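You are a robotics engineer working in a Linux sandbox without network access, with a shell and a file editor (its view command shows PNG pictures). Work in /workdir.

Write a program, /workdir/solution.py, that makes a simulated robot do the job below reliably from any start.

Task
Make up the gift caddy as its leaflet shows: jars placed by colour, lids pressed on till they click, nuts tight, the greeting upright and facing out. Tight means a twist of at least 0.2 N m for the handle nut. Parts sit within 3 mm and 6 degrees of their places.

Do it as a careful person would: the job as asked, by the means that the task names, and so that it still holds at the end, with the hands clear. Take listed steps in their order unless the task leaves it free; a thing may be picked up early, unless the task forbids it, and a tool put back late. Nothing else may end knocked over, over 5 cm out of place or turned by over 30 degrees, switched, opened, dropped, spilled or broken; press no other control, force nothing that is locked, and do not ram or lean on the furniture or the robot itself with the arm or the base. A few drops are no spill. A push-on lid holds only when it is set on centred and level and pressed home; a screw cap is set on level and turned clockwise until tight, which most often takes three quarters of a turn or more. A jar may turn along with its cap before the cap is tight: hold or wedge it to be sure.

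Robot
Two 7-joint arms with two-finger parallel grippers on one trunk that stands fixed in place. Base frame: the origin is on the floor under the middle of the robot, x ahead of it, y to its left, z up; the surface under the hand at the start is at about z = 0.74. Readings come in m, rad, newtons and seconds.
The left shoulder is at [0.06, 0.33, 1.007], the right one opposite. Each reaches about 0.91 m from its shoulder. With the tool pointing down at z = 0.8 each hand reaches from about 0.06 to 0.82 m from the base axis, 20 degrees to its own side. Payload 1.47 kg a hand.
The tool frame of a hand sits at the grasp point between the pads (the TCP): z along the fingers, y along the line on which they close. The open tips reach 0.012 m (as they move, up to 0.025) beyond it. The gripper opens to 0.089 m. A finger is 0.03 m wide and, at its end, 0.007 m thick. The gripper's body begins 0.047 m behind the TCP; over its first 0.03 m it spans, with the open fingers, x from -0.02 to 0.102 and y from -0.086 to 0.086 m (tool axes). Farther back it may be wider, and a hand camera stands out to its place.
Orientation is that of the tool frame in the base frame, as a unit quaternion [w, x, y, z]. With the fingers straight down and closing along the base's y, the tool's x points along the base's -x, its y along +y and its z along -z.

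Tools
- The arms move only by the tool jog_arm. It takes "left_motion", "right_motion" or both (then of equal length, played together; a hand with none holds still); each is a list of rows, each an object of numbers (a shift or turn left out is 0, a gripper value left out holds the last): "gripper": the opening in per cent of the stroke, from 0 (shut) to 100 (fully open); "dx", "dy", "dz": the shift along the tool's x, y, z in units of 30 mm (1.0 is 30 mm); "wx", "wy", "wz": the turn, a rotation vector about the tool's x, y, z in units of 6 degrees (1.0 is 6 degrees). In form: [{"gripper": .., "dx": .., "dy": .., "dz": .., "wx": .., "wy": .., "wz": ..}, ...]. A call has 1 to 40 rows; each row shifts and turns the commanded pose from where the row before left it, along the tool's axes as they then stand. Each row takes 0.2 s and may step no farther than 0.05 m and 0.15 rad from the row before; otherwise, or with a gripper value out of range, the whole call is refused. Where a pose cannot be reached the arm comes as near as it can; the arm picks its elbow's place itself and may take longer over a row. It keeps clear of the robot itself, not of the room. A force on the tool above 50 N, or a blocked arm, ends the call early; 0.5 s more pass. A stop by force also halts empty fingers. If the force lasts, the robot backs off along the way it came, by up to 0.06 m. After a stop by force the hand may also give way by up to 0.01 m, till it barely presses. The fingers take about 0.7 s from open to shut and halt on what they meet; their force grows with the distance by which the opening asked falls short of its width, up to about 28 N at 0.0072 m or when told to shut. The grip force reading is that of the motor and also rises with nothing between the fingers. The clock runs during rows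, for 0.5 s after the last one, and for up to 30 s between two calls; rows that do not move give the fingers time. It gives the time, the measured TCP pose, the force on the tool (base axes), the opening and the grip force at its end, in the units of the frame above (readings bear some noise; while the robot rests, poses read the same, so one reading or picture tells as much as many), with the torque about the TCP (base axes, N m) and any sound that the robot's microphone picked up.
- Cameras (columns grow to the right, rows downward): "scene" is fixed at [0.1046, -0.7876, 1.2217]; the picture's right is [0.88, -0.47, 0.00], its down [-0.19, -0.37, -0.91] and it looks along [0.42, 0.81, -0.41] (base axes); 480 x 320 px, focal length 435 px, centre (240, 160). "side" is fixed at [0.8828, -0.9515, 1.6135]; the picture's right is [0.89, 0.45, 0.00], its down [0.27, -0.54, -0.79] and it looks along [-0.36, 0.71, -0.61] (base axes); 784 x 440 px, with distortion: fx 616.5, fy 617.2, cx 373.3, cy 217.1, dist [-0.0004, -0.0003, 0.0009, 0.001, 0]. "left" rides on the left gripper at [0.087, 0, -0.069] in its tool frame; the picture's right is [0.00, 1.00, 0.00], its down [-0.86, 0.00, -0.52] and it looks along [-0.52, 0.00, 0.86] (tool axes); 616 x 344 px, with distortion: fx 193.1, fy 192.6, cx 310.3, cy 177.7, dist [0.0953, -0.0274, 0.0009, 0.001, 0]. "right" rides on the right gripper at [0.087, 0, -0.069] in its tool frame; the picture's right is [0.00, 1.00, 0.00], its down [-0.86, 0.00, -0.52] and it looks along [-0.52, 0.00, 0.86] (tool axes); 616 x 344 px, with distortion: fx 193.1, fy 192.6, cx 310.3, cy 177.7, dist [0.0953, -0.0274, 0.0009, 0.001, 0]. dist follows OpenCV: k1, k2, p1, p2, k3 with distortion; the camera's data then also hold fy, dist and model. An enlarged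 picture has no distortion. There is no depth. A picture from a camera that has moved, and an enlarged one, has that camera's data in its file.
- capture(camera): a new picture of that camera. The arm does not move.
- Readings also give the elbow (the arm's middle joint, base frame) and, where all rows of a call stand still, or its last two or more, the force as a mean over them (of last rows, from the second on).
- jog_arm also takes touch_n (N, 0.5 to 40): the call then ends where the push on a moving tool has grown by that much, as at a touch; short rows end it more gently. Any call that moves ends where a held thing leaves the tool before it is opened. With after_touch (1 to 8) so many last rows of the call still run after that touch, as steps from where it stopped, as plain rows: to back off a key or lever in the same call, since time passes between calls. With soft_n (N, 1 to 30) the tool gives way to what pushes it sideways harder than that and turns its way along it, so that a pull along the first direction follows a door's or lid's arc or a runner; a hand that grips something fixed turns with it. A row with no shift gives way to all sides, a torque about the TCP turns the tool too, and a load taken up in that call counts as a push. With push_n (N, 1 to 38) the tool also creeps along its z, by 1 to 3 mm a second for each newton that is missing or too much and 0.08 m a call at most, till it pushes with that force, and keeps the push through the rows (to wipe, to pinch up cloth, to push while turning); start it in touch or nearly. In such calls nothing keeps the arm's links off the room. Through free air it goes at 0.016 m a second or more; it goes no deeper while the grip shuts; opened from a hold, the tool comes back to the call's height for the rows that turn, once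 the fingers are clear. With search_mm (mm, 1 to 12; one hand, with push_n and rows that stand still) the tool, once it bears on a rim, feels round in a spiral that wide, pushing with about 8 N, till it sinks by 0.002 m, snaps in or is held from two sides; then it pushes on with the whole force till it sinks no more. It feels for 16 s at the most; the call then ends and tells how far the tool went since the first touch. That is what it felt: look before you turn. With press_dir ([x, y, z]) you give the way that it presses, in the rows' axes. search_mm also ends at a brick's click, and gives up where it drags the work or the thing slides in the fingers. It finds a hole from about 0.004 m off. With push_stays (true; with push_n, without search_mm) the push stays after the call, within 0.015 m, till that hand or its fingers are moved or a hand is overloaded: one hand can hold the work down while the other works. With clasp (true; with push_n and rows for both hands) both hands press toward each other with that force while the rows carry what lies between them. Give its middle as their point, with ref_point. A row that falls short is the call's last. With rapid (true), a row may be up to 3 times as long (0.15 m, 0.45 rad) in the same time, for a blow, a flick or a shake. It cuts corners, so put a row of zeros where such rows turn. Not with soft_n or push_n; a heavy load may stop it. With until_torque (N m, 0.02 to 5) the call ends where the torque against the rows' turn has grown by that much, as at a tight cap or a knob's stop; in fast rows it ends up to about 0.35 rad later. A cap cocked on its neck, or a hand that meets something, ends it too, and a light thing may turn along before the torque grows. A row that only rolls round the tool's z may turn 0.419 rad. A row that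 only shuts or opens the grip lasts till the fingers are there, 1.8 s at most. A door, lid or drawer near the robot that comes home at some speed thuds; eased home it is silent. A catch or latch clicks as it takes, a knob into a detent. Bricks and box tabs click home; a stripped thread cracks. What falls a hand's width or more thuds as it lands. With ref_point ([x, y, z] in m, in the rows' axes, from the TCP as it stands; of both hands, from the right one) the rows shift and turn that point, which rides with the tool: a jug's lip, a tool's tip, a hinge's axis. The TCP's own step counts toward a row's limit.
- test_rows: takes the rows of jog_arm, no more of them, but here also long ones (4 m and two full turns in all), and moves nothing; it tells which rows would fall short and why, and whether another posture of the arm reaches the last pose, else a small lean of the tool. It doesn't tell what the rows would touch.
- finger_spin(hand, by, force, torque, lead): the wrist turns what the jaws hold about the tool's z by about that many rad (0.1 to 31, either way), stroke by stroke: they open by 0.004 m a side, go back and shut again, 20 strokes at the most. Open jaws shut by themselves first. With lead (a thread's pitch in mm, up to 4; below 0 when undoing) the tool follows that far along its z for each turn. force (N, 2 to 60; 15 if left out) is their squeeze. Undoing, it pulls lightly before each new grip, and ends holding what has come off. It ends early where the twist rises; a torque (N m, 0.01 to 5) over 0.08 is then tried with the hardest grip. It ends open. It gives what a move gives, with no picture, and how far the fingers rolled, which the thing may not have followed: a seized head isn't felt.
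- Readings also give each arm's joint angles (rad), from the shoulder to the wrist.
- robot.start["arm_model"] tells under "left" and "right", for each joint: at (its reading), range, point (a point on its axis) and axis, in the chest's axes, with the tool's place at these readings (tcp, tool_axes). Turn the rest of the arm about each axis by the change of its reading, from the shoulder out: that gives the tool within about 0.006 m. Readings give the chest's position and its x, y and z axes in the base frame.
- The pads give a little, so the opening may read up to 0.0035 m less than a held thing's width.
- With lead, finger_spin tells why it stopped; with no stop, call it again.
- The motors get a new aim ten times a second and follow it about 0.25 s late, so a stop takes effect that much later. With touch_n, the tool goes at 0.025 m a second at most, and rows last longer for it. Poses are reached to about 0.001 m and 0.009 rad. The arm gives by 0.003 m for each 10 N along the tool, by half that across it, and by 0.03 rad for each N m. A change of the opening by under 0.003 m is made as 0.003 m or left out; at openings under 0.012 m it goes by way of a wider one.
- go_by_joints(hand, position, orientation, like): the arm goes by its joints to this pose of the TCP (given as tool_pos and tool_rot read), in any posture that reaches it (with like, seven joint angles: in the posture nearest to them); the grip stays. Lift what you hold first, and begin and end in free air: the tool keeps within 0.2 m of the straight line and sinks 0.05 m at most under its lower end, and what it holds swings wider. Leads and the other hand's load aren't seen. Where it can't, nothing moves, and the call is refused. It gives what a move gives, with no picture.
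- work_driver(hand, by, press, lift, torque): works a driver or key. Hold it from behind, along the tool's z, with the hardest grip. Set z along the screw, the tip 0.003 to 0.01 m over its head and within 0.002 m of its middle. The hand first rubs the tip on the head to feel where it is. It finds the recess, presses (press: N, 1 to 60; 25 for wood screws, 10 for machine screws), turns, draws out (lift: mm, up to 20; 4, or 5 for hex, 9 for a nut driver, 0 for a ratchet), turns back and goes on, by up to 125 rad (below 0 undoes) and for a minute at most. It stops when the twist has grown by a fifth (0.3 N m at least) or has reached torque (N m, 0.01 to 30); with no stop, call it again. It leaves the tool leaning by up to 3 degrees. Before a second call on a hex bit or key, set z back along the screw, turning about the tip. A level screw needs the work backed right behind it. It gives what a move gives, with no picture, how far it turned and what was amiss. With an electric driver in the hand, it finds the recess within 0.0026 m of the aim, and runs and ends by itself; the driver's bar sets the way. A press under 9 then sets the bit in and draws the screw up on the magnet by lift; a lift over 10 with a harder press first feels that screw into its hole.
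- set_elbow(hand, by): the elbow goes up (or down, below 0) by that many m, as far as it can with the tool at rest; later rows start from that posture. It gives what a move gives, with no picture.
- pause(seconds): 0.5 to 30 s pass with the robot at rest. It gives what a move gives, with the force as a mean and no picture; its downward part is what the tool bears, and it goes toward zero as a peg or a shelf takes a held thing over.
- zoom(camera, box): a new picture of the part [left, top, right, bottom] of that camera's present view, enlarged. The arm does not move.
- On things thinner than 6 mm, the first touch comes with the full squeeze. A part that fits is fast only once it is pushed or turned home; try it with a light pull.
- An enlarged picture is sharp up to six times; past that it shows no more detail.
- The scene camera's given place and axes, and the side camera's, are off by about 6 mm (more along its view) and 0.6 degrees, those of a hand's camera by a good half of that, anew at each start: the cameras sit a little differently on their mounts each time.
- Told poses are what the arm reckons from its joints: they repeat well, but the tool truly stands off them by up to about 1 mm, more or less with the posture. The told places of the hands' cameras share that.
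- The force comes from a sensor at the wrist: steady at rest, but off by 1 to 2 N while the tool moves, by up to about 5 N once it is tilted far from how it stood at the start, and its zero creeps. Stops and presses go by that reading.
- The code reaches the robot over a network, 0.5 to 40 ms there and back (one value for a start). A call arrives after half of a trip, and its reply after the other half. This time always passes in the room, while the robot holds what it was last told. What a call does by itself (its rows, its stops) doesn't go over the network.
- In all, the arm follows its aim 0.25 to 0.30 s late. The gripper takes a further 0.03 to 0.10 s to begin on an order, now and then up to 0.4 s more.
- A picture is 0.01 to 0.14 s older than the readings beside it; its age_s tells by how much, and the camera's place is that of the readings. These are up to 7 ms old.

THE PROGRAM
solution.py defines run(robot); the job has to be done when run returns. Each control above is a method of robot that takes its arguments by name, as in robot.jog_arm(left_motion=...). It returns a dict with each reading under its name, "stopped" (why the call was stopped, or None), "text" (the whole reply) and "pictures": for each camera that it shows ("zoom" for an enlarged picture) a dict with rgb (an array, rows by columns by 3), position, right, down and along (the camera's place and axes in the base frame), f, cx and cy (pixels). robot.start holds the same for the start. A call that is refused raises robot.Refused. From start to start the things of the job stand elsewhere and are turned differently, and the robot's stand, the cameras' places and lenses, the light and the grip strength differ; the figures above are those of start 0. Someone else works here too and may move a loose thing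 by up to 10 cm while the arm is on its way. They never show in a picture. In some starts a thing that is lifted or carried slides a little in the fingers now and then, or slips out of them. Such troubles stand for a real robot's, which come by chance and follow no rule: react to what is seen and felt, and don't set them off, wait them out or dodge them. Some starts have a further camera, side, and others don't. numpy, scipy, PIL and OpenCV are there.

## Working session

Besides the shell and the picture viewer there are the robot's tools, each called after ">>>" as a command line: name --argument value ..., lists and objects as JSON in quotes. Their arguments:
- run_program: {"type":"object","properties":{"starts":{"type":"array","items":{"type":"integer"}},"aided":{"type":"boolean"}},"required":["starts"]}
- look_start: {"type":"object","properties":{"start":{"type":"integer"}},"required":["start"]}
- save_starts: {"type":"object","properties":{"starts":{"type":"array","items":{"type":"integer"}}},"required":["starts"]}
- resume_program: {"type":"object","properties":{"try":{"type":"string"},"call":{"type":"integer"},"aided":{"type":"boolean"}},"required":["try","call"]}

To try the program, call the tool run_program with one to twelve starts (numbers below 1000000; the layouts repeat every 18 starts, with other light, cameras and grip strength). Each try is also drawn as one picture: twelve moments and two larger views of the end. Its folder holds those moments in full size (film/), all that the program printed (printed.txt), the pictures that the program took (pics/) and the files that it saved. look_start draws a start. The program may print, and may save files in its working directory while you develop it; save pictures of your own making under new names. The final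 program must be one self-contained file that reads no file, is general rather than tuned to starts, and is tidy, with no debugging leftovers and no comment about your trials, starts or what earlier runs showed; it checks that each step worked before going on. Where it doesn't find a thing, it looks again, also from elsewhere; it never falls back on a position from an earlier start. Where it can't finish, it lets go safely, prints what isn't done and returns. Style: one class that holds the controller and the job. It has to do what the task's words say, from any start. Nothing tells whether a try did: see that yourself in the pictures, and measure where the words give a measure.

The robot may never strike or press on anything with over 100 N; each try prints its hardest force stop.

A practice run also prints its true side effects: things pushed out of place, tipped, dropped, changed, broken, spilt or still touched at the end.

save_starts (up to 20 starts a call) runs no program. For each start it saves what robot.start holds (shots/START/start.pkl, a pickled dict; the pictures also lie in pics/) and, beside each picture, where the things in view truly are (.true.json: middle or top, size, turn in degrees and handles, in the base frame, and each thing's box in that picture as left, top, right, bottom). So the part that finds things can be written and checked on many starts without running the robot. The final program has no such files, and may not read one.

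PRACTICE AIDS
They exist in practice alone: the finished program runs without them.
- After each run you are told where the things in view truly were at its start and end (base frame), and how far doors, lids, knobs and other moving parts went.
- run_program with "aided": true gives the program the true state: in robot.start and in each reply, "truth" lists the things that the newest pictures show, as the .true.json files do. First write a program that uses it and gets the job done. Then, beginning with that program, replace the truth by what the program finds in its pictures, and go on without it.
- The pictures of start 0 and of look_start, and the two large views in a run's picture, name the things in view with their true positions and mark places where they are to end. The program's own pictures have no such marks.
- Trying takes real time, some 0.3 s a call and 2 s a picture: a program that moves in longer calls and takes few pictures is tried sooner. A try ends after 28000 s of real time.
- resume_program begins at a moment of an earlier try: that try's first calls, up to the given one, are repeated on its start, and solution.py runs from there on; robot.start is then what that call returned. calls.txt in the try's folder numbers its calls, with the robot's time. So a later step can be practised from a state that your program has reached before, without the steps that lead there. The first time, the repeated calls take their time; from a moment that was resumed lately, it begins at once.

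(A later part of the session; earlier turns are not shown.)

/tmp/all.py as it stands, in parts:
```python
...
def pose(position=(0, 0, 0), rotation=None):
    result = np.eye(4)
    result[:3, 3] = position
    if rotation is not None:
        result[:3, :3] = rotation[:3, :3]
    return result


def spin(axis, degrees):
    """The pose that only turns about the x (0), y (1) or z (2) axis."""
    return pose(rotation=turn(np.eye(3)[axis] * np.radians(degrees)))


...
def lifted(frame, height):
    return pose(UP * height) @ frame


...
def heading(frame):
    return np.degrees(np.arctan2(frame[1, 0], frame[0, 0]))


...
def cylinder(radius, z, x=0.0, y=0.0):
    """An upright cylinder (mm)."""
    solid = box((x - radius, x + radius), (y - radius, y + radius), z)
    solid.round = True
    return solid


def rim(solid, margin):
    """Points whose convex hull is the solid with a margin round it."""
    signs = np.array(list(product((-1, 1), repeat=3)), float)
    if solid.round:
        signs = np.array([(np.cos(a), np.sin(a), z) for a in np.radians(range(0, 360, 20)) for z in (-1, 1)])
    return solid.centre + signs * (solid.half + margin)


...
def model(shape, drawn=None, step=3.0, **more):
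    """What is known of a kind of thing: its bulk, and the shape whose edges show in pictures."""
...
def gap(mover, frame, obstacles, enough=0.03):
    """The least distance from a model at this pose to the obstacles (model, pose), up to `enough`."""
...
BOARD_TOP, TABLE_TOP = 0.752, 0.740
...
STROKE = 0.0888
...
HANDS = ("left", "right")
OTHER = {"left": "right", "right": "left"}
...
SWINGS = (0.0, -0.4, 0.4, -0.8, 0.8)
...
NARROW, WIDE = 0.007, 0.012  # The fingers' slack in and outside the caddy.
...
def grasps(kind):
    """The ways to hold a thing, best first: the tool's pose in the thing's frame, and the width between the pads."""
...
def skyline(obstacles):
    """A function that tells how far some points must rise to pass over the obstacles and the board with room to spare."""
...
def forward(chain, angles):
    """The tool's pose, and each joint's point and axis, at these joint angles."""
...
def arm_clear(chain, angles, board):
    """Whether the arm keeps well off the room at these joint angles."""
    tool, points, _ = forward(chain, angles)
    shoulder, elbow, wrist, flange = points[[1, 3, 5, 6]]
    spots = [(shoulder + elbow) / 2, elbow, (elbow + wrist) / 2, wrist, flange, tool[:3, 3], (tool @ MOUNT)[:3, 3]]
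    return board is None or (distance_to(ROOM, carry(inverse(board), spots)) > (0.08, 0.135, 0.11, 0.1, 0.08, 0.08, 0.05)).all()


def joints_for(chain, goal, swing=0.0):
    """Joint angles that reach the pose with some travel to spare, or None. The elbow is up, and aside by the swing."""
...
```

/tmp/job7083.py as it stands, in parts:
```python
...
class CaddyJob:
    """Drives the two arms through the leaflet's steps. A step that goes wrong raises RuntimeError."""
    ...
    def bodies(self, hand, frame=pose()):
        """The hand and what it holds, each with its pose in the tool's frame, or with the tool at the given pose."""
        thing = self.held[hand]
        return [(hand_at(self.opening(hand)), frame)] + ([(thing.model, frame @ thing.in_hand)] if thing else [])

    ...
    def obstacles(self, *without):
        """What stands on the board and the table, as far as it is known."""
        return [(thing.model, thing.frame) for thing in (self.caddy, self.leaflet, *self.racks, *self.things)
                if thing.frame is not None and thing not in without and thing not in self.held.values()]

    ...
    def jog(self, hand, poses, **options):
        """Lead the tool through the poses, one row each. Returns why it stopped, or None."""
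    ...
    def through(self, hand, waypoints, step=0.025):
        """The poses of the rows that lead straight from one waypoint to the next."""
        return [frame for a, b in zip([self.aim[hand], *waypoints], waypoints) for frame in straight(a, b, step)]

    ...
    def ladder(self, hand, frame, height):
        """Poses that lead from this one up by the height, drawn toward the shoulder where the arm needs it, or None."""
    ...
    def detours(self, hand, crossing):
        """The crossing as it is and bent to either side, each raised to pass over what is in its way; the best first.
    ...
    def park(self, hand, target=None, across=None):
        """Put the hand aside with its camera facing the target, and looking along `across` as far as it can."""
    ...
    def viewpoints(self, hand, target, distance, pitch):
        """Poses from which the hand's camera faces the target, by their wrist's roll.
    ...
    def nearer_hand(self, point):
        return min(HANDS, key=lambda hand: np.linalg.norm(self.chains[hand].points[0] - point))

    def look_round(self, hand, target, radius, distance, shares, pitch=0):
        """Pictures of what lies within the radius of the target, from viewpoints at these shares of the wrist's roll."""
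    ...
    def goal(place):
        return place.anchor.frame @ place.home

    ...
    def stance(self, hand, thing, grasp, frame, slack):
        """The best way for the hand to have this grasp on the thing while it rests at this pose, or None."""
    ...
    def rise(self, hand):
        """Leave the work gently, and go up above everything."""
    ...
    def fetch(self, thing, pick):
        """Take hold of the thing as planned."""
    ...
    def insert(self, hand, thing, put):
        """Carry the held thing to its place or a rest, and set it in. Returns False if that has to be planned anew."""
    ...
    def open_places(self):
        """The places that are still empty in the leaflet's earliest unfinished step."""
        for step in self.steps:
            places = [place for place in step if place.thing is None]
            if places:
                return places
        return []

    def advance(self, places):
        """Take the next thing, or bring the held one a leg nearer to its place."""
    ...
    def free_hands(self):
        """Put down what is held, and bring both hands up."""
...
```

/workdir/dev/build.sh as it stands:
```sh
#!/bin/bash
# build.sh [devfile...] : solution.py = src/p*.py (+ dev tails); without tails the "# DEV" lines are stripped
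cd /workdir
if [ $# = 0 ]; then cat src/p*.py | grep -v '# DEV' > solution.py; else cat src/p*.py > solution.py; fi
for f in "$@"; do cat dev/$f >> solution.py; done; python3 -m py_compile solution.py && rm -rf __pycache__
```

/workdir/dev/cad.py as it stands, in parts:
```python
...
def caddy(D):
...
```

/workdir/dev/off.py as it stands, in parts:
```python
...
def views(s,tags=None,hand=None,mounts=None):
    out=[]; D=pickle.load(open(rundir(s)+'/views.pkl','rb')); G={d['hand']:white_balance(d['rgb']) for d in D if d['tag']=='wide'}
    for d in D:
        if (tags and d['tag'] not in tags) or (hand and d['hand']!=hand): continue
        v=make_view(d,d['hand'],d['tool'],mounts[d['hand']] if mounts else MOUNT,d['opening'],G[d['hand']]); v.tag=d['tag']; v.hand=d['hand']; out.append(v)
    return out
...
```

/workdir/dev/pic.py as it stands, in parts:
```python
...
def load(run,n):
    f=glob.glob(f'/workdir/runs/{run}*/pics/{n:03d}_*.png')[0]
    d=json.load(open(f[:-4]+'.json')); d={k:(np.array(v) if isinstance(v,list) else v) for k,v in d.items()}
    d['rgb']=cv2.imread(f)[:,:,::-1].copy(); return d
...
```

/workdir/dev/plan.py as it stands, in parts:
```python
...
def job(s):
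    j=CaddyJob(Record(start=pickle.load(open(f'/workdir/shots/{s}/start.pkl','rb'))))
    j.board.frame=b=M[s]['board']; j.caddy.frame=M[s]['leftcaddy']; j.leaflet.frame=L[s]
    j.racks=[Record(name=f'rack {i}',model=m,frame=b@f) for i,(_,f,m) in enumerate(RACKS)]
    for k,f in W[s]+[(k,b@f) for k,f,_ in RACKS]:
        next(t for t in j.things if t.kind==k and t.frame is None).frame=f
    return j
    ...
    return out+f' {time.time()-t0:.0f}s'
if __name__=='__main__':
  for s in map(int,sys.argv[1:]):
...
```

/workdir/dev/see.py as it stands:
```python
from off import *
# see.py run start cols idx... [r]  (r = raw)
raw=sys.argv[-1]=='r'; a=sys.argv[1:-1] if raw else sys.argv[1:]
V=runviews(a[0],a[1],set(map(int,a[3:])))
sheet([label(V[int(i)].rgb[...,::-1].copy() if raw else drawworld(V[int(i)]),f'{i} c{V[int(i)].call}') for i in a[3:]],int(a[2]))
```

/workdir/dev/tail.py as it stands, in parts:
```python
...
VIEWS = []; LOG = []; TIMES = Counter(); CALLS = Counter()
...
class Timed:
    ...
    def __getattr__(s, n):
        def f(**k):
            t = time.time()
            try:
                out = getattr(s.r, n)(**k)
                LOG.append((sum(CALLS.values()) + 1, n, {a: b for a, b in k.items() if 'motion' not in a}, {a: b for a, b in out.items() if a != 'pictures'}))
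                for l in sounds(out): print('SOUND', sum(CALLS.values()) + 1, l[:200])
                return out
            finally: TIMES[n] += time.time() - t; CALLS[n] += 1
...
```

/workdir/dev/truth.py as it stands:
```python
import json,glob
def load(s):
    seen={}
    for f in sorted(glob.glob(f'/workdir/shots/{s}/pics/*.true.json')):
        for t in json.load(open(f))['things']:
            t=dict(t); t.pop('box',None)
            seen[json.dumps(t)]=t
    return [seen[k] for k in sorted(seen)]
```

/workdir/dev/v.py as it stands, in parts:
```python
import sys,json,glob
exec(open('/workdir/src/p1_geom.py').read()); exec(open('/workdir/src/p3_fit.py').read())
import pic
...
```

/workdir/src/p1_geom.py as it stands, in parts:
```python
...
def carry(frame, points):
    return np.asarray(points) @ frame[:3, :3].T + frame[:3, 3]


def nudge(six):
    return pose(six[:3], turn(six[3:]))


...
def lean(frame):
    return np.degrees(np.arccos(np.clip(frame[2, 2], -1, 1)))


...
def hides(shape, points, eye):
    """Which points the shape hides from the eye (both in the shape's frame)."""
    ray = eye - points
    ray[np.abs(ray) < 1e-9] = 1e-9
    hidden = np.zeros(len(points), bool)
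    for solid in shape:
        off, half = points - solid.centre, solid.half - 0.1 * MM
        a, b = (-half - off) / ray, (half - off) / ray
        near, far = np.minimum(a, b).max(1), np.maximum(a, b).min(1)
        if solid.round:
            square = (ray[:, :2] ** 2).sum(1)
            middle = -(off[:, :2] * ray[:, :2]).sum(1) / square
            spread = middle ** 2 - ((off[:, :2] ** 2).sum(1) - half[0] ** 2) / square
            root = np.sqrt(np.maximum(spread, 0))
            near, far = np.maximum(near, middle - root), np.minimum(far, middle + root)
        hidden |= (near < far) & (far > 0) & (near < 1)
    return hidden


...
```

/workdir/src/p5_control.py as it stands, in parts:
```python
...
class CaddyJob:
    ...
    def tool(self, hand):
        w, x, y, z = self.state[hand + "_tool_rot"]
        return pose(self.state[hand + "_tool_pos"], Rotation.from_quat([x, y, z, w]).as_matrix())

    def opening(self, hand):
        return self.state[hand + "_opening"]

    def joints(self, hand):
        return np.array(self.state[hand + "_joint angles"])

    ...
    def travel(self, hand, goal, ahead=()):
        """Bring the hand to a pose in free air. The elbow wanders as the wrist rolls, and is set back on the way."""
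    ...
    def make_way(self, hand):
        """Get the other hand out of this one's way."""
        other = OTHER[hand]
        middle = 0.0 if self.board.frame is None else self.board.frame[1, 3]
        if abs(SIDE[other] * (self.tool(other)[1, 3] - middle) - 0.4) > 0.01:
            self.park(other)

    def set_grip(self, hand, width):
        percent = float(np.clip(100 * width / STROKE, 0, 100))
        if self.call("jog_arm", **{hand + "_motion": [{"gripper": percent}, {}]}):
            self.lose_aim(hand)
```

View /workdir/dev/a.png

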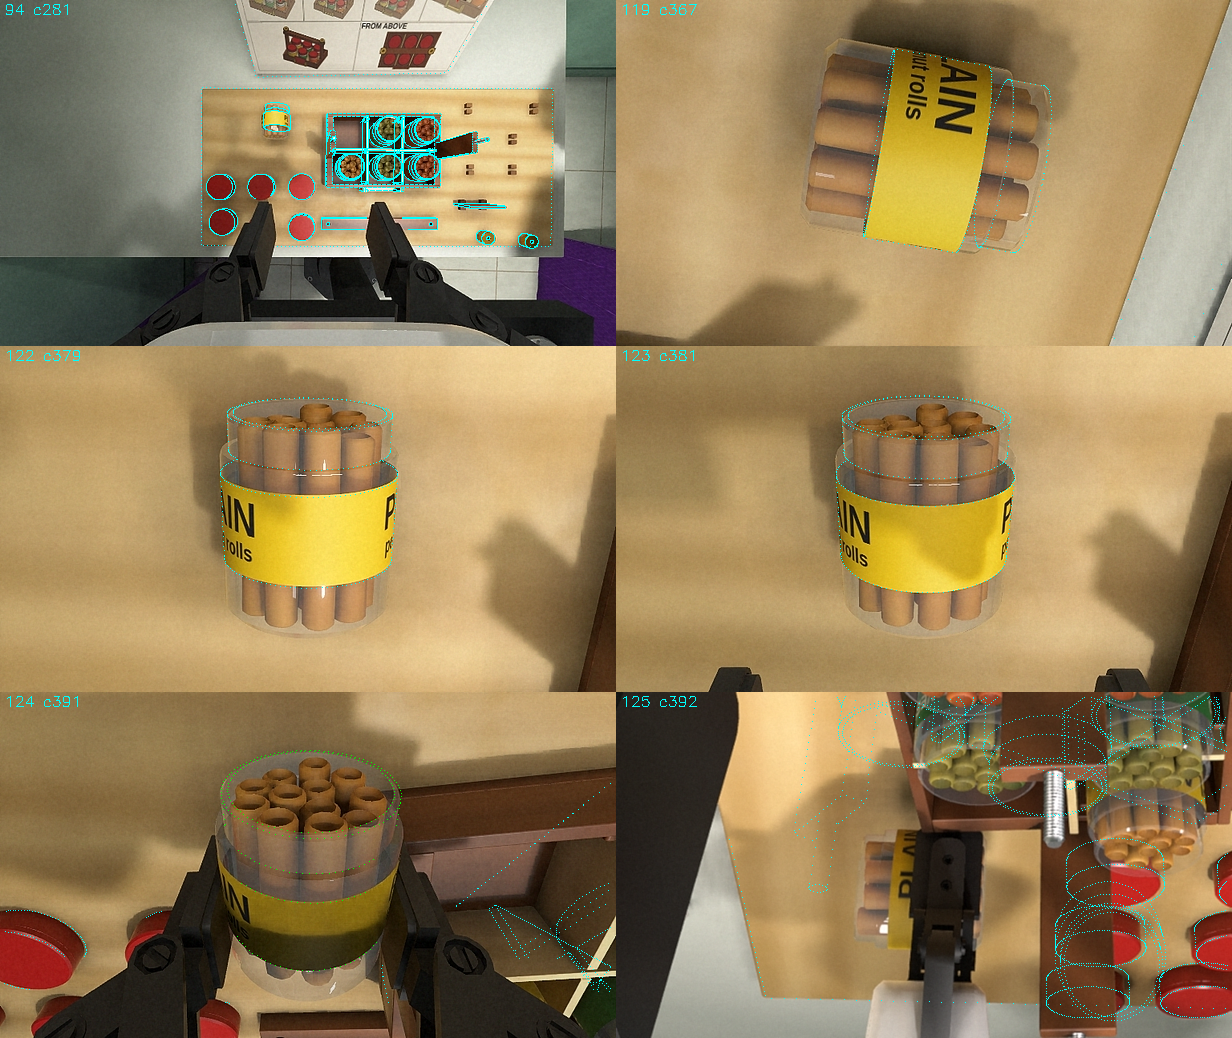

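```bash
cd /workdir/dev; python3 - <<'EOF'
from off import *
D=pickle.load(open('/workdir/runs/021_start0/views.pkl','rb'))
last=None
for i,d in enumerate(D):
    c=d['world']['caddy']
    if c is not None and (last is None or np.abs(c-last).max()>0.003): print(i+1,d['call'],c[:3,3].round(3),round(heading(c),1)); last=c
EOF
python3 see.py 021 0 2 94 95 96 97
```

```text
3 25 [0.529 0.017 0.752] -0.3
8 43 [0.525 0.02  0.752] -0.0
13 60 [0.525 0.021 0.752] -0.2
46 144 [0.526 0.021 0.752] -0.6
67 201 [0.526 0.021 0.752] -0.4
95 287 [ 0.487 -0.057  0.752] 58.3
```

View /workdir/dev/a.png

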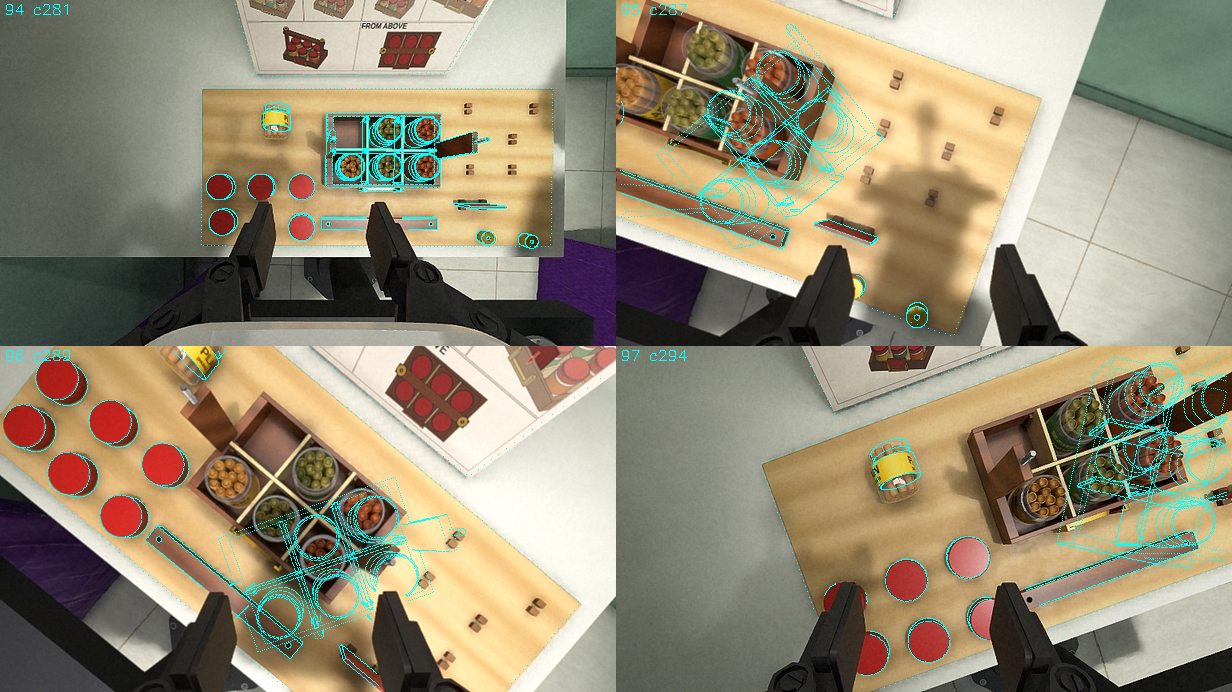

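```bash
cd /workdir/dev; python3 see.py 021 2 3 96 100 103 105 106 107; python3 - <<'EOF'
import pickle
L=pickle.load(open('/workdir/runs/021_start2/log.pkl','rb'))
for n,name,k,r in L:
    if (269<=n<=279 or 322<=n<=335) and name!='zoom': print(n,name,k if name!='go_by_joints' else '',r['clock'],r['stopped'],r['left_tool_pos'],r['left_wrist_force'],r['right_tool_pos'])
EOF
```

```text
269 jog_arm {} 518.4 None [0.5917, 0.3367, 0.7938] [-0.1, -0.4, -0.5] [0.5298, -0.2805, 1.0]
270 jog_arm {} 521.9 None [0.595, 0.342, 0.9472] [0.2, -0.2, -0.8] [0.5298, -0.2805, 1.0]
271 jog_arm {} 523.7 None [0.595, 0.342, 0.9471] [0.2, -0.4, -0.8] [0.5298, -0.2805, 1.0]
272 jog_arm {} 526.7 None [0.589, 0.3295, 0.939] [-0.4, -0.5, -0.3] [0.5298, -0.2805, 1.0]
273 go_by_joints  527.5 None [0.589, 0.3295, 0.939] [-0.3, -0.4, -0.3] [0.5298, -0.2805, 1.0001]
275 jog_arm {'touch_n': 8} 531.9 None [0.5879, 0.3287, 0.8651] [-0.4, -0.1, -0.2] [0.5298, -0.2805, 1.0]
277 jog_arm {} 532.9 None [0.588, 0.3287, 0.8652] [-0.4, -0.1, -0.2] [0.5298, -0.2805, 1.0]
278 jog_arm {} 535.6 None [0.5899, 0.3293, 0.9394] [-0.1, -0.3, -0.2] [0.5298, -0.2805, 1.0]
279 jog_arm {} 538.3 None [0.4309, 0.15, 1.0659] [0.8, -1.0, 1.7] [0.5298, -0.2806, 1.0]
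322 jog_arm {} 615.5 None [0.5129, 0.5437, 1.0124] [-0.1, -0.4, 0.0] [0.5299, -0.2806, 1.0003]
323 jog_arm {} 618.3 None [0.5198, 0.526, 1.0136] [-0.1, -0.1, 0.1] [0.5299, -0.2806, 1.0004]
324 jog_arm {} 620.2 None [0.5235, 0.5203, 1.0155] [-0.1, -0.6, 0.1] [0.5299, -0.2806, 1.0003]
326 jog_arm {} 635.2 None [0.5235, 0.5203, 1.0156] [-0.2, -0.6, 0.2] [0.5299, -0.2806, 1.0003]
327 jog_arm {} 638.4 None [0.6203, 0.3739, 0.9387] [-0.4, -0.4, -0.5] [0.5299, -0.2809, 1.0003]
329 jog_arm {'touch_n': 8} 642.8 None [0.6203, 0.3741, 0.8653] [0.0, -0.6, -0.3] [0.5299, -0.2806, 1.0003]
331 jog_arm {'touch_n': 8} 646.2 None [0.6178, 0.3739, 0.8166] [-0.3, -0.2, -0.3] [0.5299, -0.2806, 1.0003]
332 jog_arm {} 647.6 None [0.6178, 0.3739, 0.8168] [-0.3, -0.2, -0.2] [0.5299, -0.2806, 1.0003]
333 jog_arm {} 652.0 None [0.5611, 0.1233, 0.8793] [1.9, 0.1, 0.7] [0.5299, -0.2806, 1.0003]
```

View /workdir/dev/a.png

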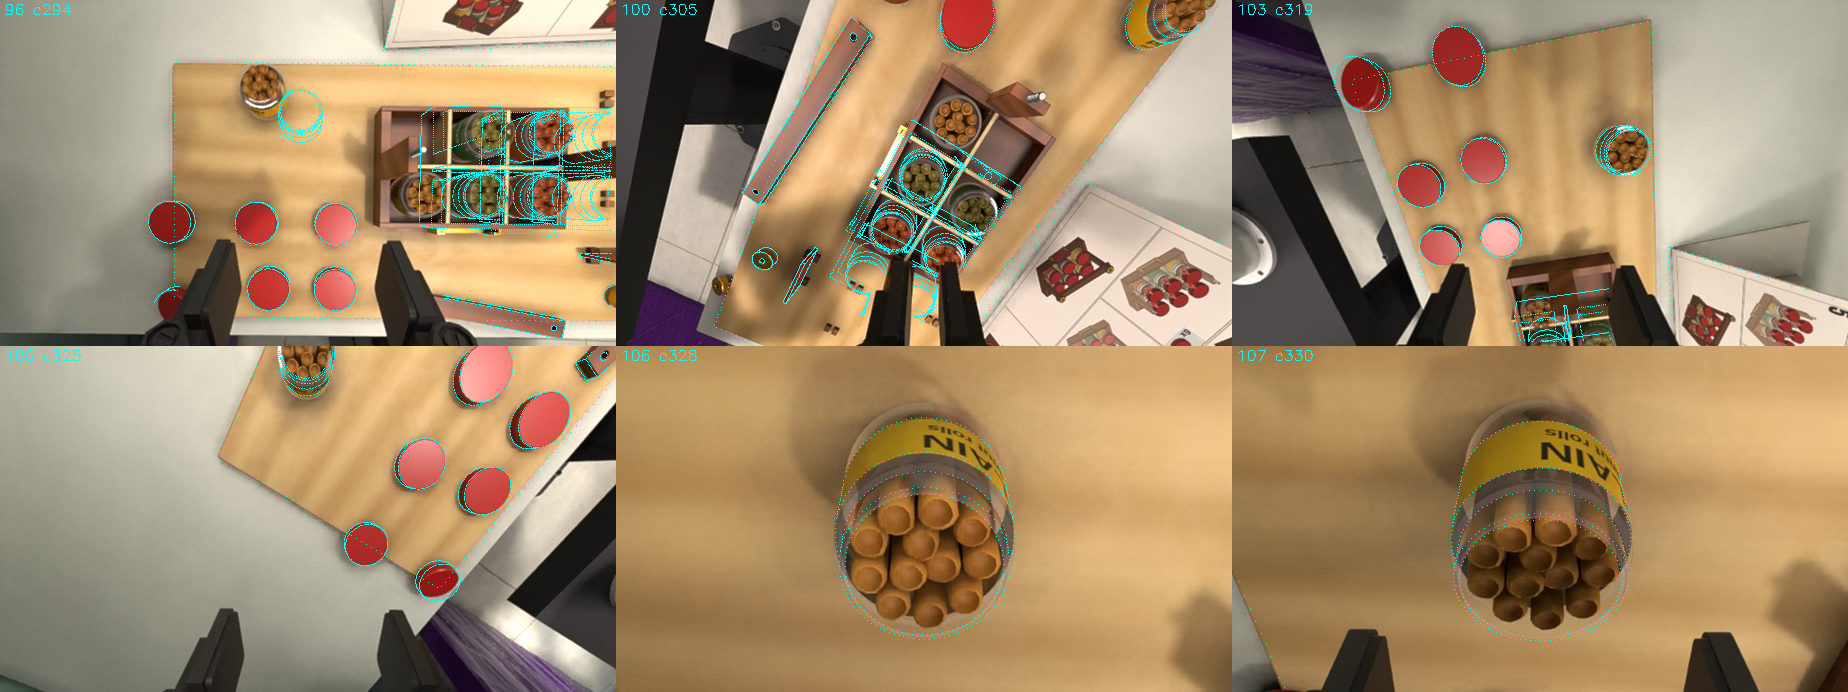

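```bash
cd /workdir/dev
cat > fake.py <<'EOF'
from plan import *
import traceback, builtins
class Refused(Exception): pass
def ik_near(chain,goal,q):
    q=q.copy()
    for _ in range(30):
        tool,points,axes=forward(chain,q)
        miss=np.r_[goal[:3,3]-tool[:3,3],0.3*cv2.Rodrigues(goal[:3,:3]@tool[:3,:3].T)[0].ravel()]
        if np.linalg.norm(miss)<2e-4: return q
        S=np.vstack([np.cross(axes,tool[:3,3]-points).T,0.3*axes.T]); S[:,2]=0
        q=q+S.T@np.linalg.solve(S@S.T+1e-4*np.eye(6),miss)
    return None
class Fake:
    Refused=Refused
    def __init__(s,start):
        s.start=start; s.st={k:v for k,v in start.items() if k!='pictures'}; s.st['stopped']=None; s.width={}; s.notes=[]; s.n=0
    def attach(s,j): s.j=j; s.aim={h:j.tool(h) for h in HANDS}
    def put(s,h):
        a=s.aim[h]; x,y,z,w=Rotation.from_matrix(a[:3,:3]).as_quat()
        s.st[h+'_tool_pos']=a[:3,3].tolist(); s.st[h+'_tool_rot']=[w,x,y,z]
    def note(s,t):
        fr=[f.name for f in traceback.extract_stack() if 'job' in f.filename][2:]
        t=t+' @'+'>'.join(fr[:4])
        if not s.notes or s.notes[-1].split('@')[1]!=t.split('@')[1]: s.notes.append(t); j=s.j; j.out+=f' <{t}>'
    def jog_arm(s,**k):
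        s.st=dict(s.st); s.n+=1; j=s.j
        for h in HANDS:
            for row in k.get(h+'_motion',[]):
                v=np.array([row.get(a,0) for a in('dx','dy','dz','wx','wy','wz')])*([.03]*3+[np.radians(6)]*3)
                if np.linalg.norm(v[:3])>.05 or np.linalg.norm(v[3:])>.15: raise Refused(f'row too long {v}')
                s.aim[h]=s.aim[h]@nudge(v); s.st['clock']+=max(.2,np.linalg.norm(v[:3])/.025 if 'touch_n' in k else 0)
                if 'gripper' in row: s.st[h+'_opening']=max(row['gripper']/100*STROKE,s.width.get(h,0) if row['gripper']==0 else 0); s.st['clock']+=.6
                if not v.any(): continue
                q=ik_near(j.chains[h],s.aim[h],np.array(s.st[h+'_joint angles']))
                if q is None or (q<j.chains[h].limits[:,0]).any() or (q>j.chains[h].limits[:,1]).any(): s.note(f'{h} IK {q if q is None else q.round(2)}')
                if q is not None: s.st[h+'_joint angles']=q.tolist()
                if j.board.frame is not None and s.check:
                    ob=j.obstacles()+j.bodies(OTHER[h],s.aim[OTHER[h]])[:1]
                    g=[gap(b,f,ob,0.002) for b,f in j.bodies(h,s.aim[h])]
                    if min(g)<(-.001 if 'touch_n' in k else .001) and not s.quiet: s.note(f'{h} gap {np.round(np.array(g)*1e3,1)}')
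            s.put(h)
        s.st['clock']+=.5
        return s.st
    def go_by_joints(s,hand,position,orientation,like):
        s.st=dict(s.st); s.st[hand+'_joint angles']=like; s.st['clock']+=1; s.n+=1; return s.st
    check=True; quiet=False
class FakeJob(CaddyJob):
    def survey(s): pass
    def picture(s,hand,points=None,border=0): return Record(tool=s.tool(hand),hand=hand)
    def confirm(s,*a,**k): return True
    def track(s,*a,**k): return True
    def watch(s,*a,**k): return None
    def measure_load(s,*a,**k): return False
    def study(s,hand,thing):
        s.look_round(hand, carry(thing.frame, thing.model.middle), thing.model.half.max(), 0.24, (0.1, 0.5, 0.9)); thing.studied=True
    def grip(s,hand,thing,grasp):
        s.robot.width[hand]=grasp.width; CaddyJob.grip(s,hand,thing,grasp); s.robot.width[hand]=0
        s.out+=f" {hand[0]}{round(180-lean(s.aim[hand])) or ''}"
    def lower(s,hand,goal,entry):
        s.robot.quiet=True; s.jog(hand,s.through(hand,[goal]),touch_n=4); s.robot.quiet=False; return True
    def press(s,hand,lid): pass
    def tighten(s,hand,nut,place): pass
    def hand_over(s,*a): s.out+='>H'; return CaddyJob.hand_over(s,*a)
    def deliver(s,hand,thing,put):
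        if put.place not in s.open_places(): s.out+='>rest'
        return CaddyJob.deliver(s,hand,thing,put)
    def recover(s): raise
def fakejob(s):
    b=job(s); r=Fake(b.robot.start); j=FakeJob(r); r.attach(j); j.out=''
    j.board.frame,j.caddy.frame,j.leaflet.frame,j.racks=b.board.frame,b.caddy.frame,b.leaflet.frame,b.racks
    for t,u in zip(j.things,b.things): t.frame=u.frame
    return j
def quiet(*a,**k): pass
import off; off.print=quiet; off.checkpoint=quiet
def go(j,until=None):
    last=None; t0=time.time()
    try:
        while j.open_places() and not (until and until(j)):
            p=j.open_places()
            if p[0].kind[-3:]!=last: last=p[0].kind[-3:]; j.out+=' | '+last
            j.advance(p)
            if time.time()-t0>400: j.out+=' SLOW'; break
    except RuntimeError as e:
        j.out+=f' FAIL {e} @'+'>'.join(f.name for f in traceback.extract_tb(e.__traceback__)[1:] if 'job' in f.filename)
    return j.out+f" clock {j.state['clock']:.0f} cpu {time.time()-t0:.0f}"
if __name__=='__main__':
    for s in map(int,sys.argv[1:]):
        j=fakejob(s)
        for h in HANDS: j.park(h)
        print(s,go(j),flush=True)
EOF
cd /workdir; python3 - <<'EOF'
import re
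p='/workdir/src/p1_geom.py'; s=open(p).read()
s=s.replace('''    """Which points the shape hides from the eye (both in the shape's frame)."""''','''    """Which points the shape hides from the eye (both in the shape's frame). A solid that holds the eye hides nothing."""''')
s=s.replace("hidden |= (near < far) & (far > 0) & (near < 1)","hidden |= (near < far) & (far > 0) & (far < 1)")
open(p,'w').write(s)
EOF
cd dev; (timeout 560 python3 fake.py 0 1 2 3 4 5 6 7 8 > /tmp/p1.txt 2>&1 &) ; timeout 560 python3 fake.py 9 10 11 12 13 14 15 16 17 > /tmp/p2.txt 2>&1; sleep 5; cat /tmp/p1.txt /tmp/p2.txt | cut -c1-900
```

```text
0  | der r <right gap [2.  0.6] @insert>travel>move>jog> r r13 | jar l l l l l l15>H FAIL no free way for the right hand @advance>hand_over>travel>route clock 331 cpu 50
1  | der r36 <right gap [2.  0.6] @insert>travel>move>jog> r25 r25>H <right gap [2.  0.6] @travel>move>jog>call> l7 FAIL no free way for the right hand @advance>hand_over>park>travel>route clock 125 cpu 7
2  | der r <right gap [2.  0.6] @insert>travel>move>jog> r r13 | jar l l l l l l45>rest l10 | lid l l l l l l | bar r | nut r r50>rest l | que r12 clock 776 cpu 51
3  | der r <right gap [2.  0.6] @insert>travel>move>jog> r r13 | jar l l l l l l10 | lid l l l l l l5>rest l | bar r | nut r r>rest l | que r12 clock 774 cpu 23
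4  | der r <right gap [2.  0.6] @insert>travel>move>jog> r r13 | jar l l l l l l10 | lid l l l l l l | bar r29 | nut r r | que r12 clock 640 cpu 13
5  | der r <right gap [2.  0.6] @insert>travel>move>jog> r r13 | jar l l l l l l | lid l l l l l10 l20>rest l | bar l | nut r10>rest l r10>rest l | que r12 clock 824 cpu 29
6  | der r <right gap [2.  0.6] @insert>travel>move>jog> r r13 | jar l l l l l l>H r49 | lid l l l l l l | bar r | nut r r>rest l | que r12 clock 762 cpu 53
7  | der r <right gap [2.  0.6] @insert>travel>move>jog> r r13 | jar l l l l l l46>rest l10 | lid l l l l l l | bar l | nut r r | que r12 clock 719 cpu 56
8  | der r <right gap [2.  0.6] @insert>travel>move>jog> r r13 | jar l l l l l l10 | lid l l l l l17 l20 | bar r | nut r r | que r12 clock 664 cpu 14
9  | der r <right gap [2.  0.6] @insert>travel>move>jog> r r13 | jar l l l l l15>H FAIL no free way for the right hand @advance>hand_over>travel>route clock 283 cpu 48
10  | der r <right gap [2.  0.6] @insert>travel>move>jog> r r13 | jar l l l l l l10 | lid l l l l l18 l | bar l | nut r r | que r12 clock 604 cpu 12
11  | der r <right gap [2.  0.6] @insert>travel>move>jog> r r13 | jar l l l l l l>H r51 | lid l l l l l l | bar r | nut r r33 | que r12 clock 697 cpu 55
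12  | der r <right gap [2.  0.6] @insert>travel>move>jog> r r13 | jar l l l l l l35>rest l10 | lid l l l l l l | bar r | nut r r>rest l | que r12 clock 778 cpu 67
13  | der r <right gap [2.  0.6] @insert>travel>move>jog> r r13 | jar l l l l l l10>rest l45>rest l10 | lid l l l l l l33 | bar r | nut r r>rest l | que r12 clock 782 cpu 122
14  | der r <right gap [2.  0.6] @insert>travel>move>jog> r r13 | jar l l l l l l10 | lid l l l l l l | bar r | nut r r>rest l | que r12 clock 702 cpu 16
15  | der r <right gap [2.  0.6] @insert>travel>move>jog> r r13 | jar l l l l l l59>rest l | lid l l l l l10 l20>rest l | bar r | nut r20>rest r r10>rest r | que r12 clock 835 cpu 70
16  | der r <right gap [2.  0.6] @insert>travel>move>jog> r r13 | jar l l l l l l18>H FAIL no free way for the right hand @advance>hand_over>travel>route clock 337 cpu 47
17  | der r <right gap [2.  0.6] @insert>travel>move>jog> r25 r25>rest r13 | jar l l l l10 l l10 | lid l l l l l l | bar l28 | nut r FAIL no part is in reach @advance clock 654 cpu 26
```

```bash
cd /workdir/dev; sed -i 's/if min(g)<(-.001 if .touch_n. in k else .001)/if min(g)<(-.001 if "touch_n" in k else .0005)/' fake.py; cat > t.py <<'EOF'
from fake import *
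def why(self,hand,goal,ahead):
    chain, bodies = self.chains[hand], self.bodies(hand)
    others = self.bodies(OTHER[hand], self.tool(OTHER[hand]))
    room = min(0.03, *(gap(body, end @ place, others) - 0.003 for end in (self.aim[hand], goal) for body, place in bodies))
    print('room',room,'from',self.aim[hand][:3].round(2).tolist(),'to',goal[:3].round(2).tolist(),'other',self.tool(OTHER[hand])[:3].round(2).tolist())
    def suits(frame, swing):
        angles = joints_for(chain, frame, swing)
        return angles is not None and arm_clear(chain, angles, self.board.frame)
    for swing in SWINGS:
        print('swing',swing,[suits(frame, swing) for frame in (goal, *ahead)])
        crossing = self.crossing(hand, goal, swing) if all(suits(frame, swing) for frame in (goal, *ahead)) else None
        for way in self.detours(hand, crossing) if crossing is not None else ():
            up, down = (self.ladder(hand, end, (top - end)[2, 3]) for end, top in ((self.aim[hand], way[0]), (goal, way[-1])))
            if up is None or down is None: print(' ladder'); continue
            way[:, :3, 3] += np.linspace((up[-1] - way[0])[:3, 3], (down[-1] - way[-1])[:3, 3], len(way))
            print(' ',''.join('.x'[not suits(frame, swing)] for frame in way[4::4]),len(up),len(down),[round(1e3*min(gap(body, frame @ place, others) for body, place in bodies)) for frame in (*up, *way[::6], *down)])
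        if swing: break
R=FakeJob.route
def route(s,*a):
    try: return R(s,*a)
    except RuntimeError: why(s,*a); raise
FakeJob.route=route
for s in map(int,sys.argv[1:]):
    j=fakejob(s); j.robot.check=False
    for h in HANDS: j.park(h)
    print(s,go(j))
EOF
(python3 t.py 1 9 > /tmp/p1.txt &); python3 t.py 0 16 >/tmp/p2.txt; cat /tmp/p1.txt /tmp/p2.txt | cut -c1-250
```

```text
room 0.027 from [[-0.0, -1.0, 0.0, 0.54], [-0.95, 0.0, 0.31, -0.09], [-0.31, -0.0, -0.95, 0.92]] to [[-0.27, -0.96, 0.05, 0.53], [-0.95, 0.28, 0.17, -0.23], [-0.17, 0.0, -0.98, 1.0]] other [[0.0, 1.0, 0.0, 0.54], [0.99, -0.0, -0.12, 0.01], [-0.12, 0.
swing 0.0 [np.True_]
  ......... 3 1 [30, 30, 26, 26, 30, 30, 30, 30, 30, 30, 30]
  ......... 3 1 [30, 30, 26, 26, 30, 30, 30, 30, 30, 30, 30]
  ......... 3 1 [30, 30, 26, 26, 30, 30, 30, 30, 30, 30, 30]
  ......... 3 1 [30, 30, 26, 26, 30, 30, 30, 30, 30, 30, 30]
  ......... 3 1 [30, 30, 26, 26, 30, 30, 30, 30, 30, 30, 30]
  ......... 3 1 [30, 30, 26, 26, 30, 30, 30, 30, 30, 30, 30]
  ......... 3 1 [30, 30, 26, 26, 30, 30, 30, 30, 30, 30, 30]
swing -0.4 [np.True_]
  .......... 3 1 [30, 30, 26, 26, 30, 30, 30, 30, 30, 30, 30, 30]
  .......... 3 1 [30, 30, 26, 26, 30, 30, 30, 30, 30, 30, 30, 30]
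  .......... 3 1 [30, 30, 26, 26, 30, 30, 30, 30, 30, 30, 30, 30]
  .......... 3 1 [30, 30, 26, 26, 30, 30, 30, 30, 30, 30, 30, 30]
  .......... 3 1 [30, 30, 26, 26, 30, 30, 30, 30, 30, 30, 30, 30]
  .......... 3 1 [30, 30, 26, 26, 30, 30, 30, 30, 30, 30, 30, 30]
  .......... 3 1 [30, 30, 26, 26, 30, 30, 30, 30, 30, 30, 30, 30]
1  | der r36 r25 r25>H l7 FAIL no free way for the right hand @advance>hand_over>park>travel>route clock 125 cpu 7
room 0.027 from [[0.12, -0.99, -0.02, 0.53], [-0.98, -0.12, 0.17, -0.33], [-0.17, 0.0, -0.98, 1.0]] to [[1.0, -0.06, -0.08, 0.4], [0.03, -0.58, 0.82, -0.11], [-0.09, -0.81, -0.57, 0.91]] other [[-0.08, -0.99, -0.08, 0.39], [-0.63, 0.11, -0.77, -0.02]
swing 0.0 [np.True_, np.True_]
  ...................... 1 4 [30, 30, 30, 30, 30, 30, 30, 30, 30, 30, 30, 30, 30, 30, 30, 30, 30, 30, 30, 26]
  ...................... 1 4 [30, 30, 30, 30, 30, 30, 30, 30, 30, 30, 30, 30, 30, 30, 30, 30, 30, 30, 30, 26]
  ...................... 1 4 [30, 30, 30, 30, 30, 30, 30, 30, 30, 30, 30, 30, 30, 30, 30, 28, 30, 30, 30, 26]
  ...................... 1 4 [30, 30, 30, 30, 30, 30, 30, 30, 30, 30, 30, 30, 30, 30, 30, 30, 30, 30, 30, 26]
  ...................... 1 4 [30, 30, 30, 30, 30, 30, 30, 30, 30, 30, 30, 30, 30, 30, 30, 25, 30, 30, 30, 26]
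  ...................... 1 4 [30, 30, 30, 30, 30, 30, 30, 30, 30, 30, 30, 30, 30, 30, 30, 30, 30, 30, 30, 26]
  ...................... 1 4 [30, 30, 30, 30, 30, 30, 30, 30, 30, 30, 30, 30, 30, 30, 30, 23, 30, 30, 30, 26]
swing -0.4 [np.True_, np.True_]
  ...................... 1 4 [30, 30, 30, 30, 30, 30, 30, 30, 30, 30, 30, 30, 30, 30, 30, 30, 30, 30, 30, 26]
  ...................... 1 4 [30, 30, 30, 30, 30, 30, 30, 30, 30, 30, 30, 30, 30, 30, 30, 30, 30, 30, 30, 26]
  ...................... 1 4 [30, 30, 30, 30, 30, 30, 30, 30, 30, 30, 30, 30, 30, 30, 30, 29, 30, 30, 30, 26]
  ...................... 1 4 [30, 30, 30, 30, 30, 30, 30, 30, 30, 30, 30, 30, 30, 30, 30, 30, 30, 30, 30, 26]
  ...................... 1 4 [30, 30, 30, 30, 30, 30, 30, 30, 30, 30, 30, 30, 30, 30, 30, 26, 30, 30, 30, 26]
  ...................... 1 4 [30, 30, 30, 30, 30, 30, 30, 30, 30, 30, 30, 30, 30, 30, 30, 30, 30, 30, 30, 26]
  ...................... 1 4 [30, 30, 30, 30, 30, 30, 30, 30, 30, 30, 30, 30, 30, 30, 30, 24, 30, 30, 30, 26]
9  | der r r r13 | jar l l l l l15>H FAIL no free way for the right hand @advance>hand_over>travel>route clock 283 cpu 47
room 0.027 from [[0.12, -0.99, -0.02, 0.53], [-0.98, -0.12, 0.17, -0.38], [-0.17, 0.0, -0.98, 1.0]] to [[1.0, -0.0, 0.0, 0.4], [-0.0, -0.58, 0.81, -0.0], [-0.0, -0.81, -0.58, 0.89]] other [[0.0, -1.0, -0.0, 0.4], [-0.64, 0.0, -0.77, 0.08], [0.77, 0.0
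swing 0.0 [np.True_, np.True_]
  ............................... 1 5 [30, 30, 30, 30, 30, 30, 30, 30, 30, 30, 30, 30, 30, 30, 30, 30, 30, 30, 30, 30, 30, 30, 30, 30, 30, 25, 27]
  ............................... 1 5 [30, 30, 30, 30, 30, 30, 30, 30, 30, 30, 30, 30, 30, 30, 30, 30, 30, 30, 30, 30, 30, 30, 30, 30, 30, 25, 27]
  ............................... 1 5 [30, 30, 30, 30, 30, 30, 30, 30, 30, 30, 30, 30, 30, 30, 30, 30, 30, 30, 30, 30, 30, 30, 30, 30, 30, 25, 27]
  ............................... 1 5 [30, 30, 30, 30, 30, 30, 30, 30, 30, 30, 30, 30, 30, 30, 30, 30, 30, 30, 30, 30, 30, 30, 30, 30, 30, 25, 27]
  ............................... 1 5 [30, 30, 30, 30, 30, 30, 30, 30, 30, 30, 30, 30, 30, 30, 30, 30, 30, 30, 30, 30, 30, 29, 30, 30, 30, 25, 27]
  ............................... 1 5 [30, 30, 30, 30, 30, 30, 30, 30, 30, 30, 30, 30, 30, 30, 30, 30, 30, 30, 30, 30, 30, 28, 30, 30, 30, 25, 27]
  ............................... 1 5 [30, 30, 30, 30, 30, 30, 30, 30, 30, 30, 30, 30, 30, 30, 30, 30, 30, 30, 30, 30, 30, 27, 30, 30, 30, 25, 27]
swing -0.4 [np.True_, np.True_]
  ............................... 1 5 [30, 30, 30, 30, 30, 30, 30, 30, 30, 30, 30, 30, 30, 30, 30, 30, 30, 30, 30, 30, 30, 30, 30, 30, 30, 25, 27]
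  ............................... 1 5 [30, 30, 30, 30, 30, 30, 30, 30, 30, 30, 30, 30, 30, 30, 30, 30, 30, 30, 30, 30, 30, 30, 30, 30, 30, 25, 27]
  ............................... 1 5 [30, 30, 30, 30, 30, 30, 30, 30, 30, 30, 30, 30, 30, 30, 30, 30, 30, 30, 30, 30, 30, 30, 30, 30, 30, 25, 27]
  ............................... 1 5 [30, 30, 30, 30, 30, 30, 30, 30, 30, 30, 30, 30, 30, 30, 30, 30, 30, 30, 30, 30, 30, 30, 30, 30, 30, 25, 27]
  ............................... 1 5 [30, 30, 30, 30, 30, 30, 30, 30, 30, 30, 30, 30, 30, 30, 30, 30, 30, 30, 30, 30, 30, 29, 30, 30, 30, 25, 27]
  ............................... 1 5 [30, 30, 30, 30, 30, 30, 30, 30, 30, 30, 30, 30, 30, 30, 30, 30, 30, 30, 30, 30, 30, 28, 30, 30, 30, 25, 27]
  ............................... 1 5 [30, 30, 30, 30, 30, 30, 30, 30, 30, 30, 30, 30, 30, 30, 30, 30, 30, 30, 30, 30, 30, 27, 30, 30, 30, 25, 27]
0  | der r r r13 | jar l l l l l l15>H FAIL no free way for the right hand @advance>hand_over>travel>route clock 331 cpu 49
room 0.027 from [[-0.09, -1.0, 0.02, 0.45], [-0.98, 0.1, 0.17, -0.38], [-0.17, 0.0, -0.98, 1.0]] to [[1.0, -0.0, 0.0, 0.39], [-0.0, -0.58, 0.81, -0.0], [-0.0, -0.81, -0.58, 0.89]] other [[-0.0, -1.0, -0.0, 0.39], [-0.64, 0.0, -0.77, 0.08], [0.77, 0.0
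swing 0.0 [np.True_, np.True_]
  ................................ 1 5 [30, 30, 30, 30, 30, 30, 30, 30, 30, 30, 30, 30, 30, 30, 30, 30, 30, 30, 30, 30, 30, 30, 30, 30, 30, 30, 25, 27]
  ................................ 1 5 [30, 30, 30, 30, 30, 30, 30, 30, 30, 30, 30, 30, 30, 30, 30, 30, 30, 30, 30, 30, 30, 30, 30, 30, 30, 30, 25, 27]
  ................................ 1 5 [30, 30, 30, 30, 30, 30, 30, 30, 30, 30, 30, 30, 30, 30, 30, 30, 30, 30, 30, 30, 30, 30, 30, 30, 30, 30, 25, 27]
  ................................ 1 5 [30, 30, 30, 30, 30, 30, 30, 30, 30, 30, 30, 30, 30, 30, 30, 30, 30, 30, 30, 30, 30, 30, 30, 30, 30, 30, 25, 27]
  ................................ 1 5 [30, 30, 30, 30, 30, 30, 30, 30, 30, 30, 30, 30, 30, 30, 30, 30, 30, 30, 30, 30, 30, 30, 30, 30, 30, 30, 25, 27]
  ................................ 1 5 [30, 30, 30, 30, 30, 30, 30, 30, 30, 30, 30, 30, 30, 30, 30, 30, 30, 30, 30, 30, 30, 30, 30, 30, 30, 30, 25, 27]
  ................................ 1 5 [30, 30, 30, 30, 30, 30, 30, 30, 30, 30, 30, 30, 30, 30, 30, 30, 30, 30, 30, 30, 30, 30, 30, 30, 30, 30, 25, 27]
swing -0.4 [np.True_, np.True_]
  ................................. 1 5 [30, 30, 30, 30, 30, 30, 30, 30, 30, 30, 30, 30, 30, 30, 30, 30, 30, 30, 30, 30, 30, 30, 30, 28, 30, 30, 30, 25, 27]
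  ................................. 1 5 [30, 30, 30, 30, 30, 30, 30, 30, 30, 30, 30, 30, 30, 30, 30, 30, 30, 30, 30, 30, 30, 30, 30, 28, 30, 30, 30, 25, 27]
  ................................. 1 5 [30, 30, 30, 30, 30, 30, 30, 30, 30, 30, 30, 30, 30, 30, 30, 30, 30, 30, 30, 30, 30, 30, 30, 29, 30, 30, 30, 25, 27]
  ................................. 1 5 [30, 30, 30, 30, 30, 30, 30, 30, 30, 30, 30, 30, 30, 30, 30, 30, 30, 30, 30, 30, 30, 30, 30, 28, 30, 30, 30, 25, 27]
  ................................. 1 5 [30, 30, 30, 30, 30, 30, 30, 30, 30, 30, 30, 30, 30, 30, 30, 30, 30, 30, 30, 30, 30, 30, 30, 29, 30, 30, 30, 25, 27]
  ................................. 1 5 [30, 30, 30, 30, 30, 30, 30, 30, 30, 30, 30, 30, 30, 30, 30, 30, 30, 30, 30, 30, 30, 30, 30, 28, 30, 30, 30, 25, 27]
  ................................. 1 5 [30, 30, 30, 30, 30, 30, 30, 30, 30, 30, 30, 30, 30, 30, 30, 30, 30, 30, 30, 30, 30, 30, 30, 28, 30, 30, 30, 25, 27]
16  | der r r r13 | jar l l l l l l18>H FAIL no free way for the right hand @advance>hand_over>travel>route clock 337 cpu 45
```

```bash
cd /workdir; python3 - <<'EOF'
p='/workdir/src/p5_control.py'; s=open(p).read()
s=s.replace("room = min(0.03, *(gap(body, end @ place, others) - 0.003 for end in (self.aim[hand], goal) for body, place in bodies))","room = 0.55 * min(gap(body, end @ place, others) for end in (self.aim[hand], goal) for body, place in bodies)")
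open(p,'w').write(s)
EOF
cat > dev/drop.py <<'EOF'


# ---- dev: drop things and take pictures of them
SETS = []
def drop_work(j):
    j.survey()
    rng = np.random.default_rng(int(abs(j.robot.start['pictures']['left']['f']) * 1000))
    filled = rng.random() < 0.6
    kinds = ['short divider', 'long divider', 'short divider', 'plaque', 'lid', 'nut', 'green jar', 'bar']
    if filled:
        try:
            while sum(t.home is not None for t in j.things) < 6: j.advance(j.open_places())
        except RuntimeError as e: print('SETBACK', e); j.free_hands()
        kinds = ['lid', 'jar', 'nut', 'lid', 'plaque', 'jar', 'bar', 'nut']
    for kind in kinds:
        try:
            j.plans = {}
            offers = [(s.cost + g.cost, t, s) for t in j.things if t.kind.endswith(kind) and t.home is None and t.frame is not None
                      for g in grasps(t.kind)[:6] for h in HANDS for s in [j.stance(h, t, g, t.frame, WIDE)] if s]
            if not offers: continue
            _, thing, pick = min(offers, key=lambda o: o[0]); hand = pick.hand; pick.put = Record(place=None)
            mid = carry(thing.frame, thing.model.middle)
            share = rng.choice([rng.uniform(0.1, 0.6), rng.uniform(0.75, 1.0)], p=[.6, .4])
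            xy = mid + share * (j.caddy.frame[:3, 3] - mid) + np.r_[rng.uniform(-.01, .04), rng.uniform(-.03, .03), 0]
            thing.last_seen = mid
            j.fetch(thing, pick)
            tool = pose((xy - mid) * (1, 1, 0) + mid) @ spin(2, rng.uniform(-30, 30)) @ spin(0, rng.uniform(-12, 12)) @ spin(1, rng.uniform(-12, 12)) @ pose(-mid) @ j.aim[hand]
            points = np.vstack([carry(f, b.hull) for b, f in j.bodies(hand, tool)])
            j.travel(hand, lifted(tool, skyline(j.obstacles())(points) + rng.uniform(0.0, 0.03)))
            thing.last_seen = carry(j.tool(hand) @ thing.in_hand, thing.model.middle)
            j.held[hand] = thing.frame = None
            j.set_grip(hand, thing.grasp.width + 0.02)
        except RuntimeError as e:
            print('TROUBLE', kind, e)
            if j.held[hand]: j.held[hand] = None; j.set_grip(hand, thing.grasp.width + 0.02)
            thing.frame = None
        try:
            j.rise(hand); j.set_grip(hand, STROKE)
            target = np.r_[thing.last_seen[:2], BOARD_TOP + 0.01]; hand = j.nearer_hand(target)
            frames = j.viewpoints(hand, target, 0.27, 0); top = j.viewpoints(hand, target, 0.3, 28)
            chosen = [frames[round(s * (len(frames) - 1))] for s in (0, .25, .5, .75, 1)]; chosen.insert(3, top[len(top) // 2])
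            j.make_way(hand); first = len(VIEWS) + 1
            for frame in chosen[::-1] if j.joints(hand)[6] > 0 else chosen:
                j.travel(hand, frame)
                j.picture(hand, target + rim(cylinder(150, (0, 30)), 0))
                j.picture(hand, target + rim(cylinder(80, (0, 30)), 0))
            SETS.append(dict(name=thing.name, target=target, first=first, last=len(VIEWS), truth=j.state.get('truth')))
            pickle.dump(SETS, open('sets.pkl', 'wb'))
        except (RuntimeError, IndexError) as e: print('LOOK', e)
CaddyJob.work = drop_work
EOF
dev/build.sh tail.py drop.py
```

```text
(no output)
```

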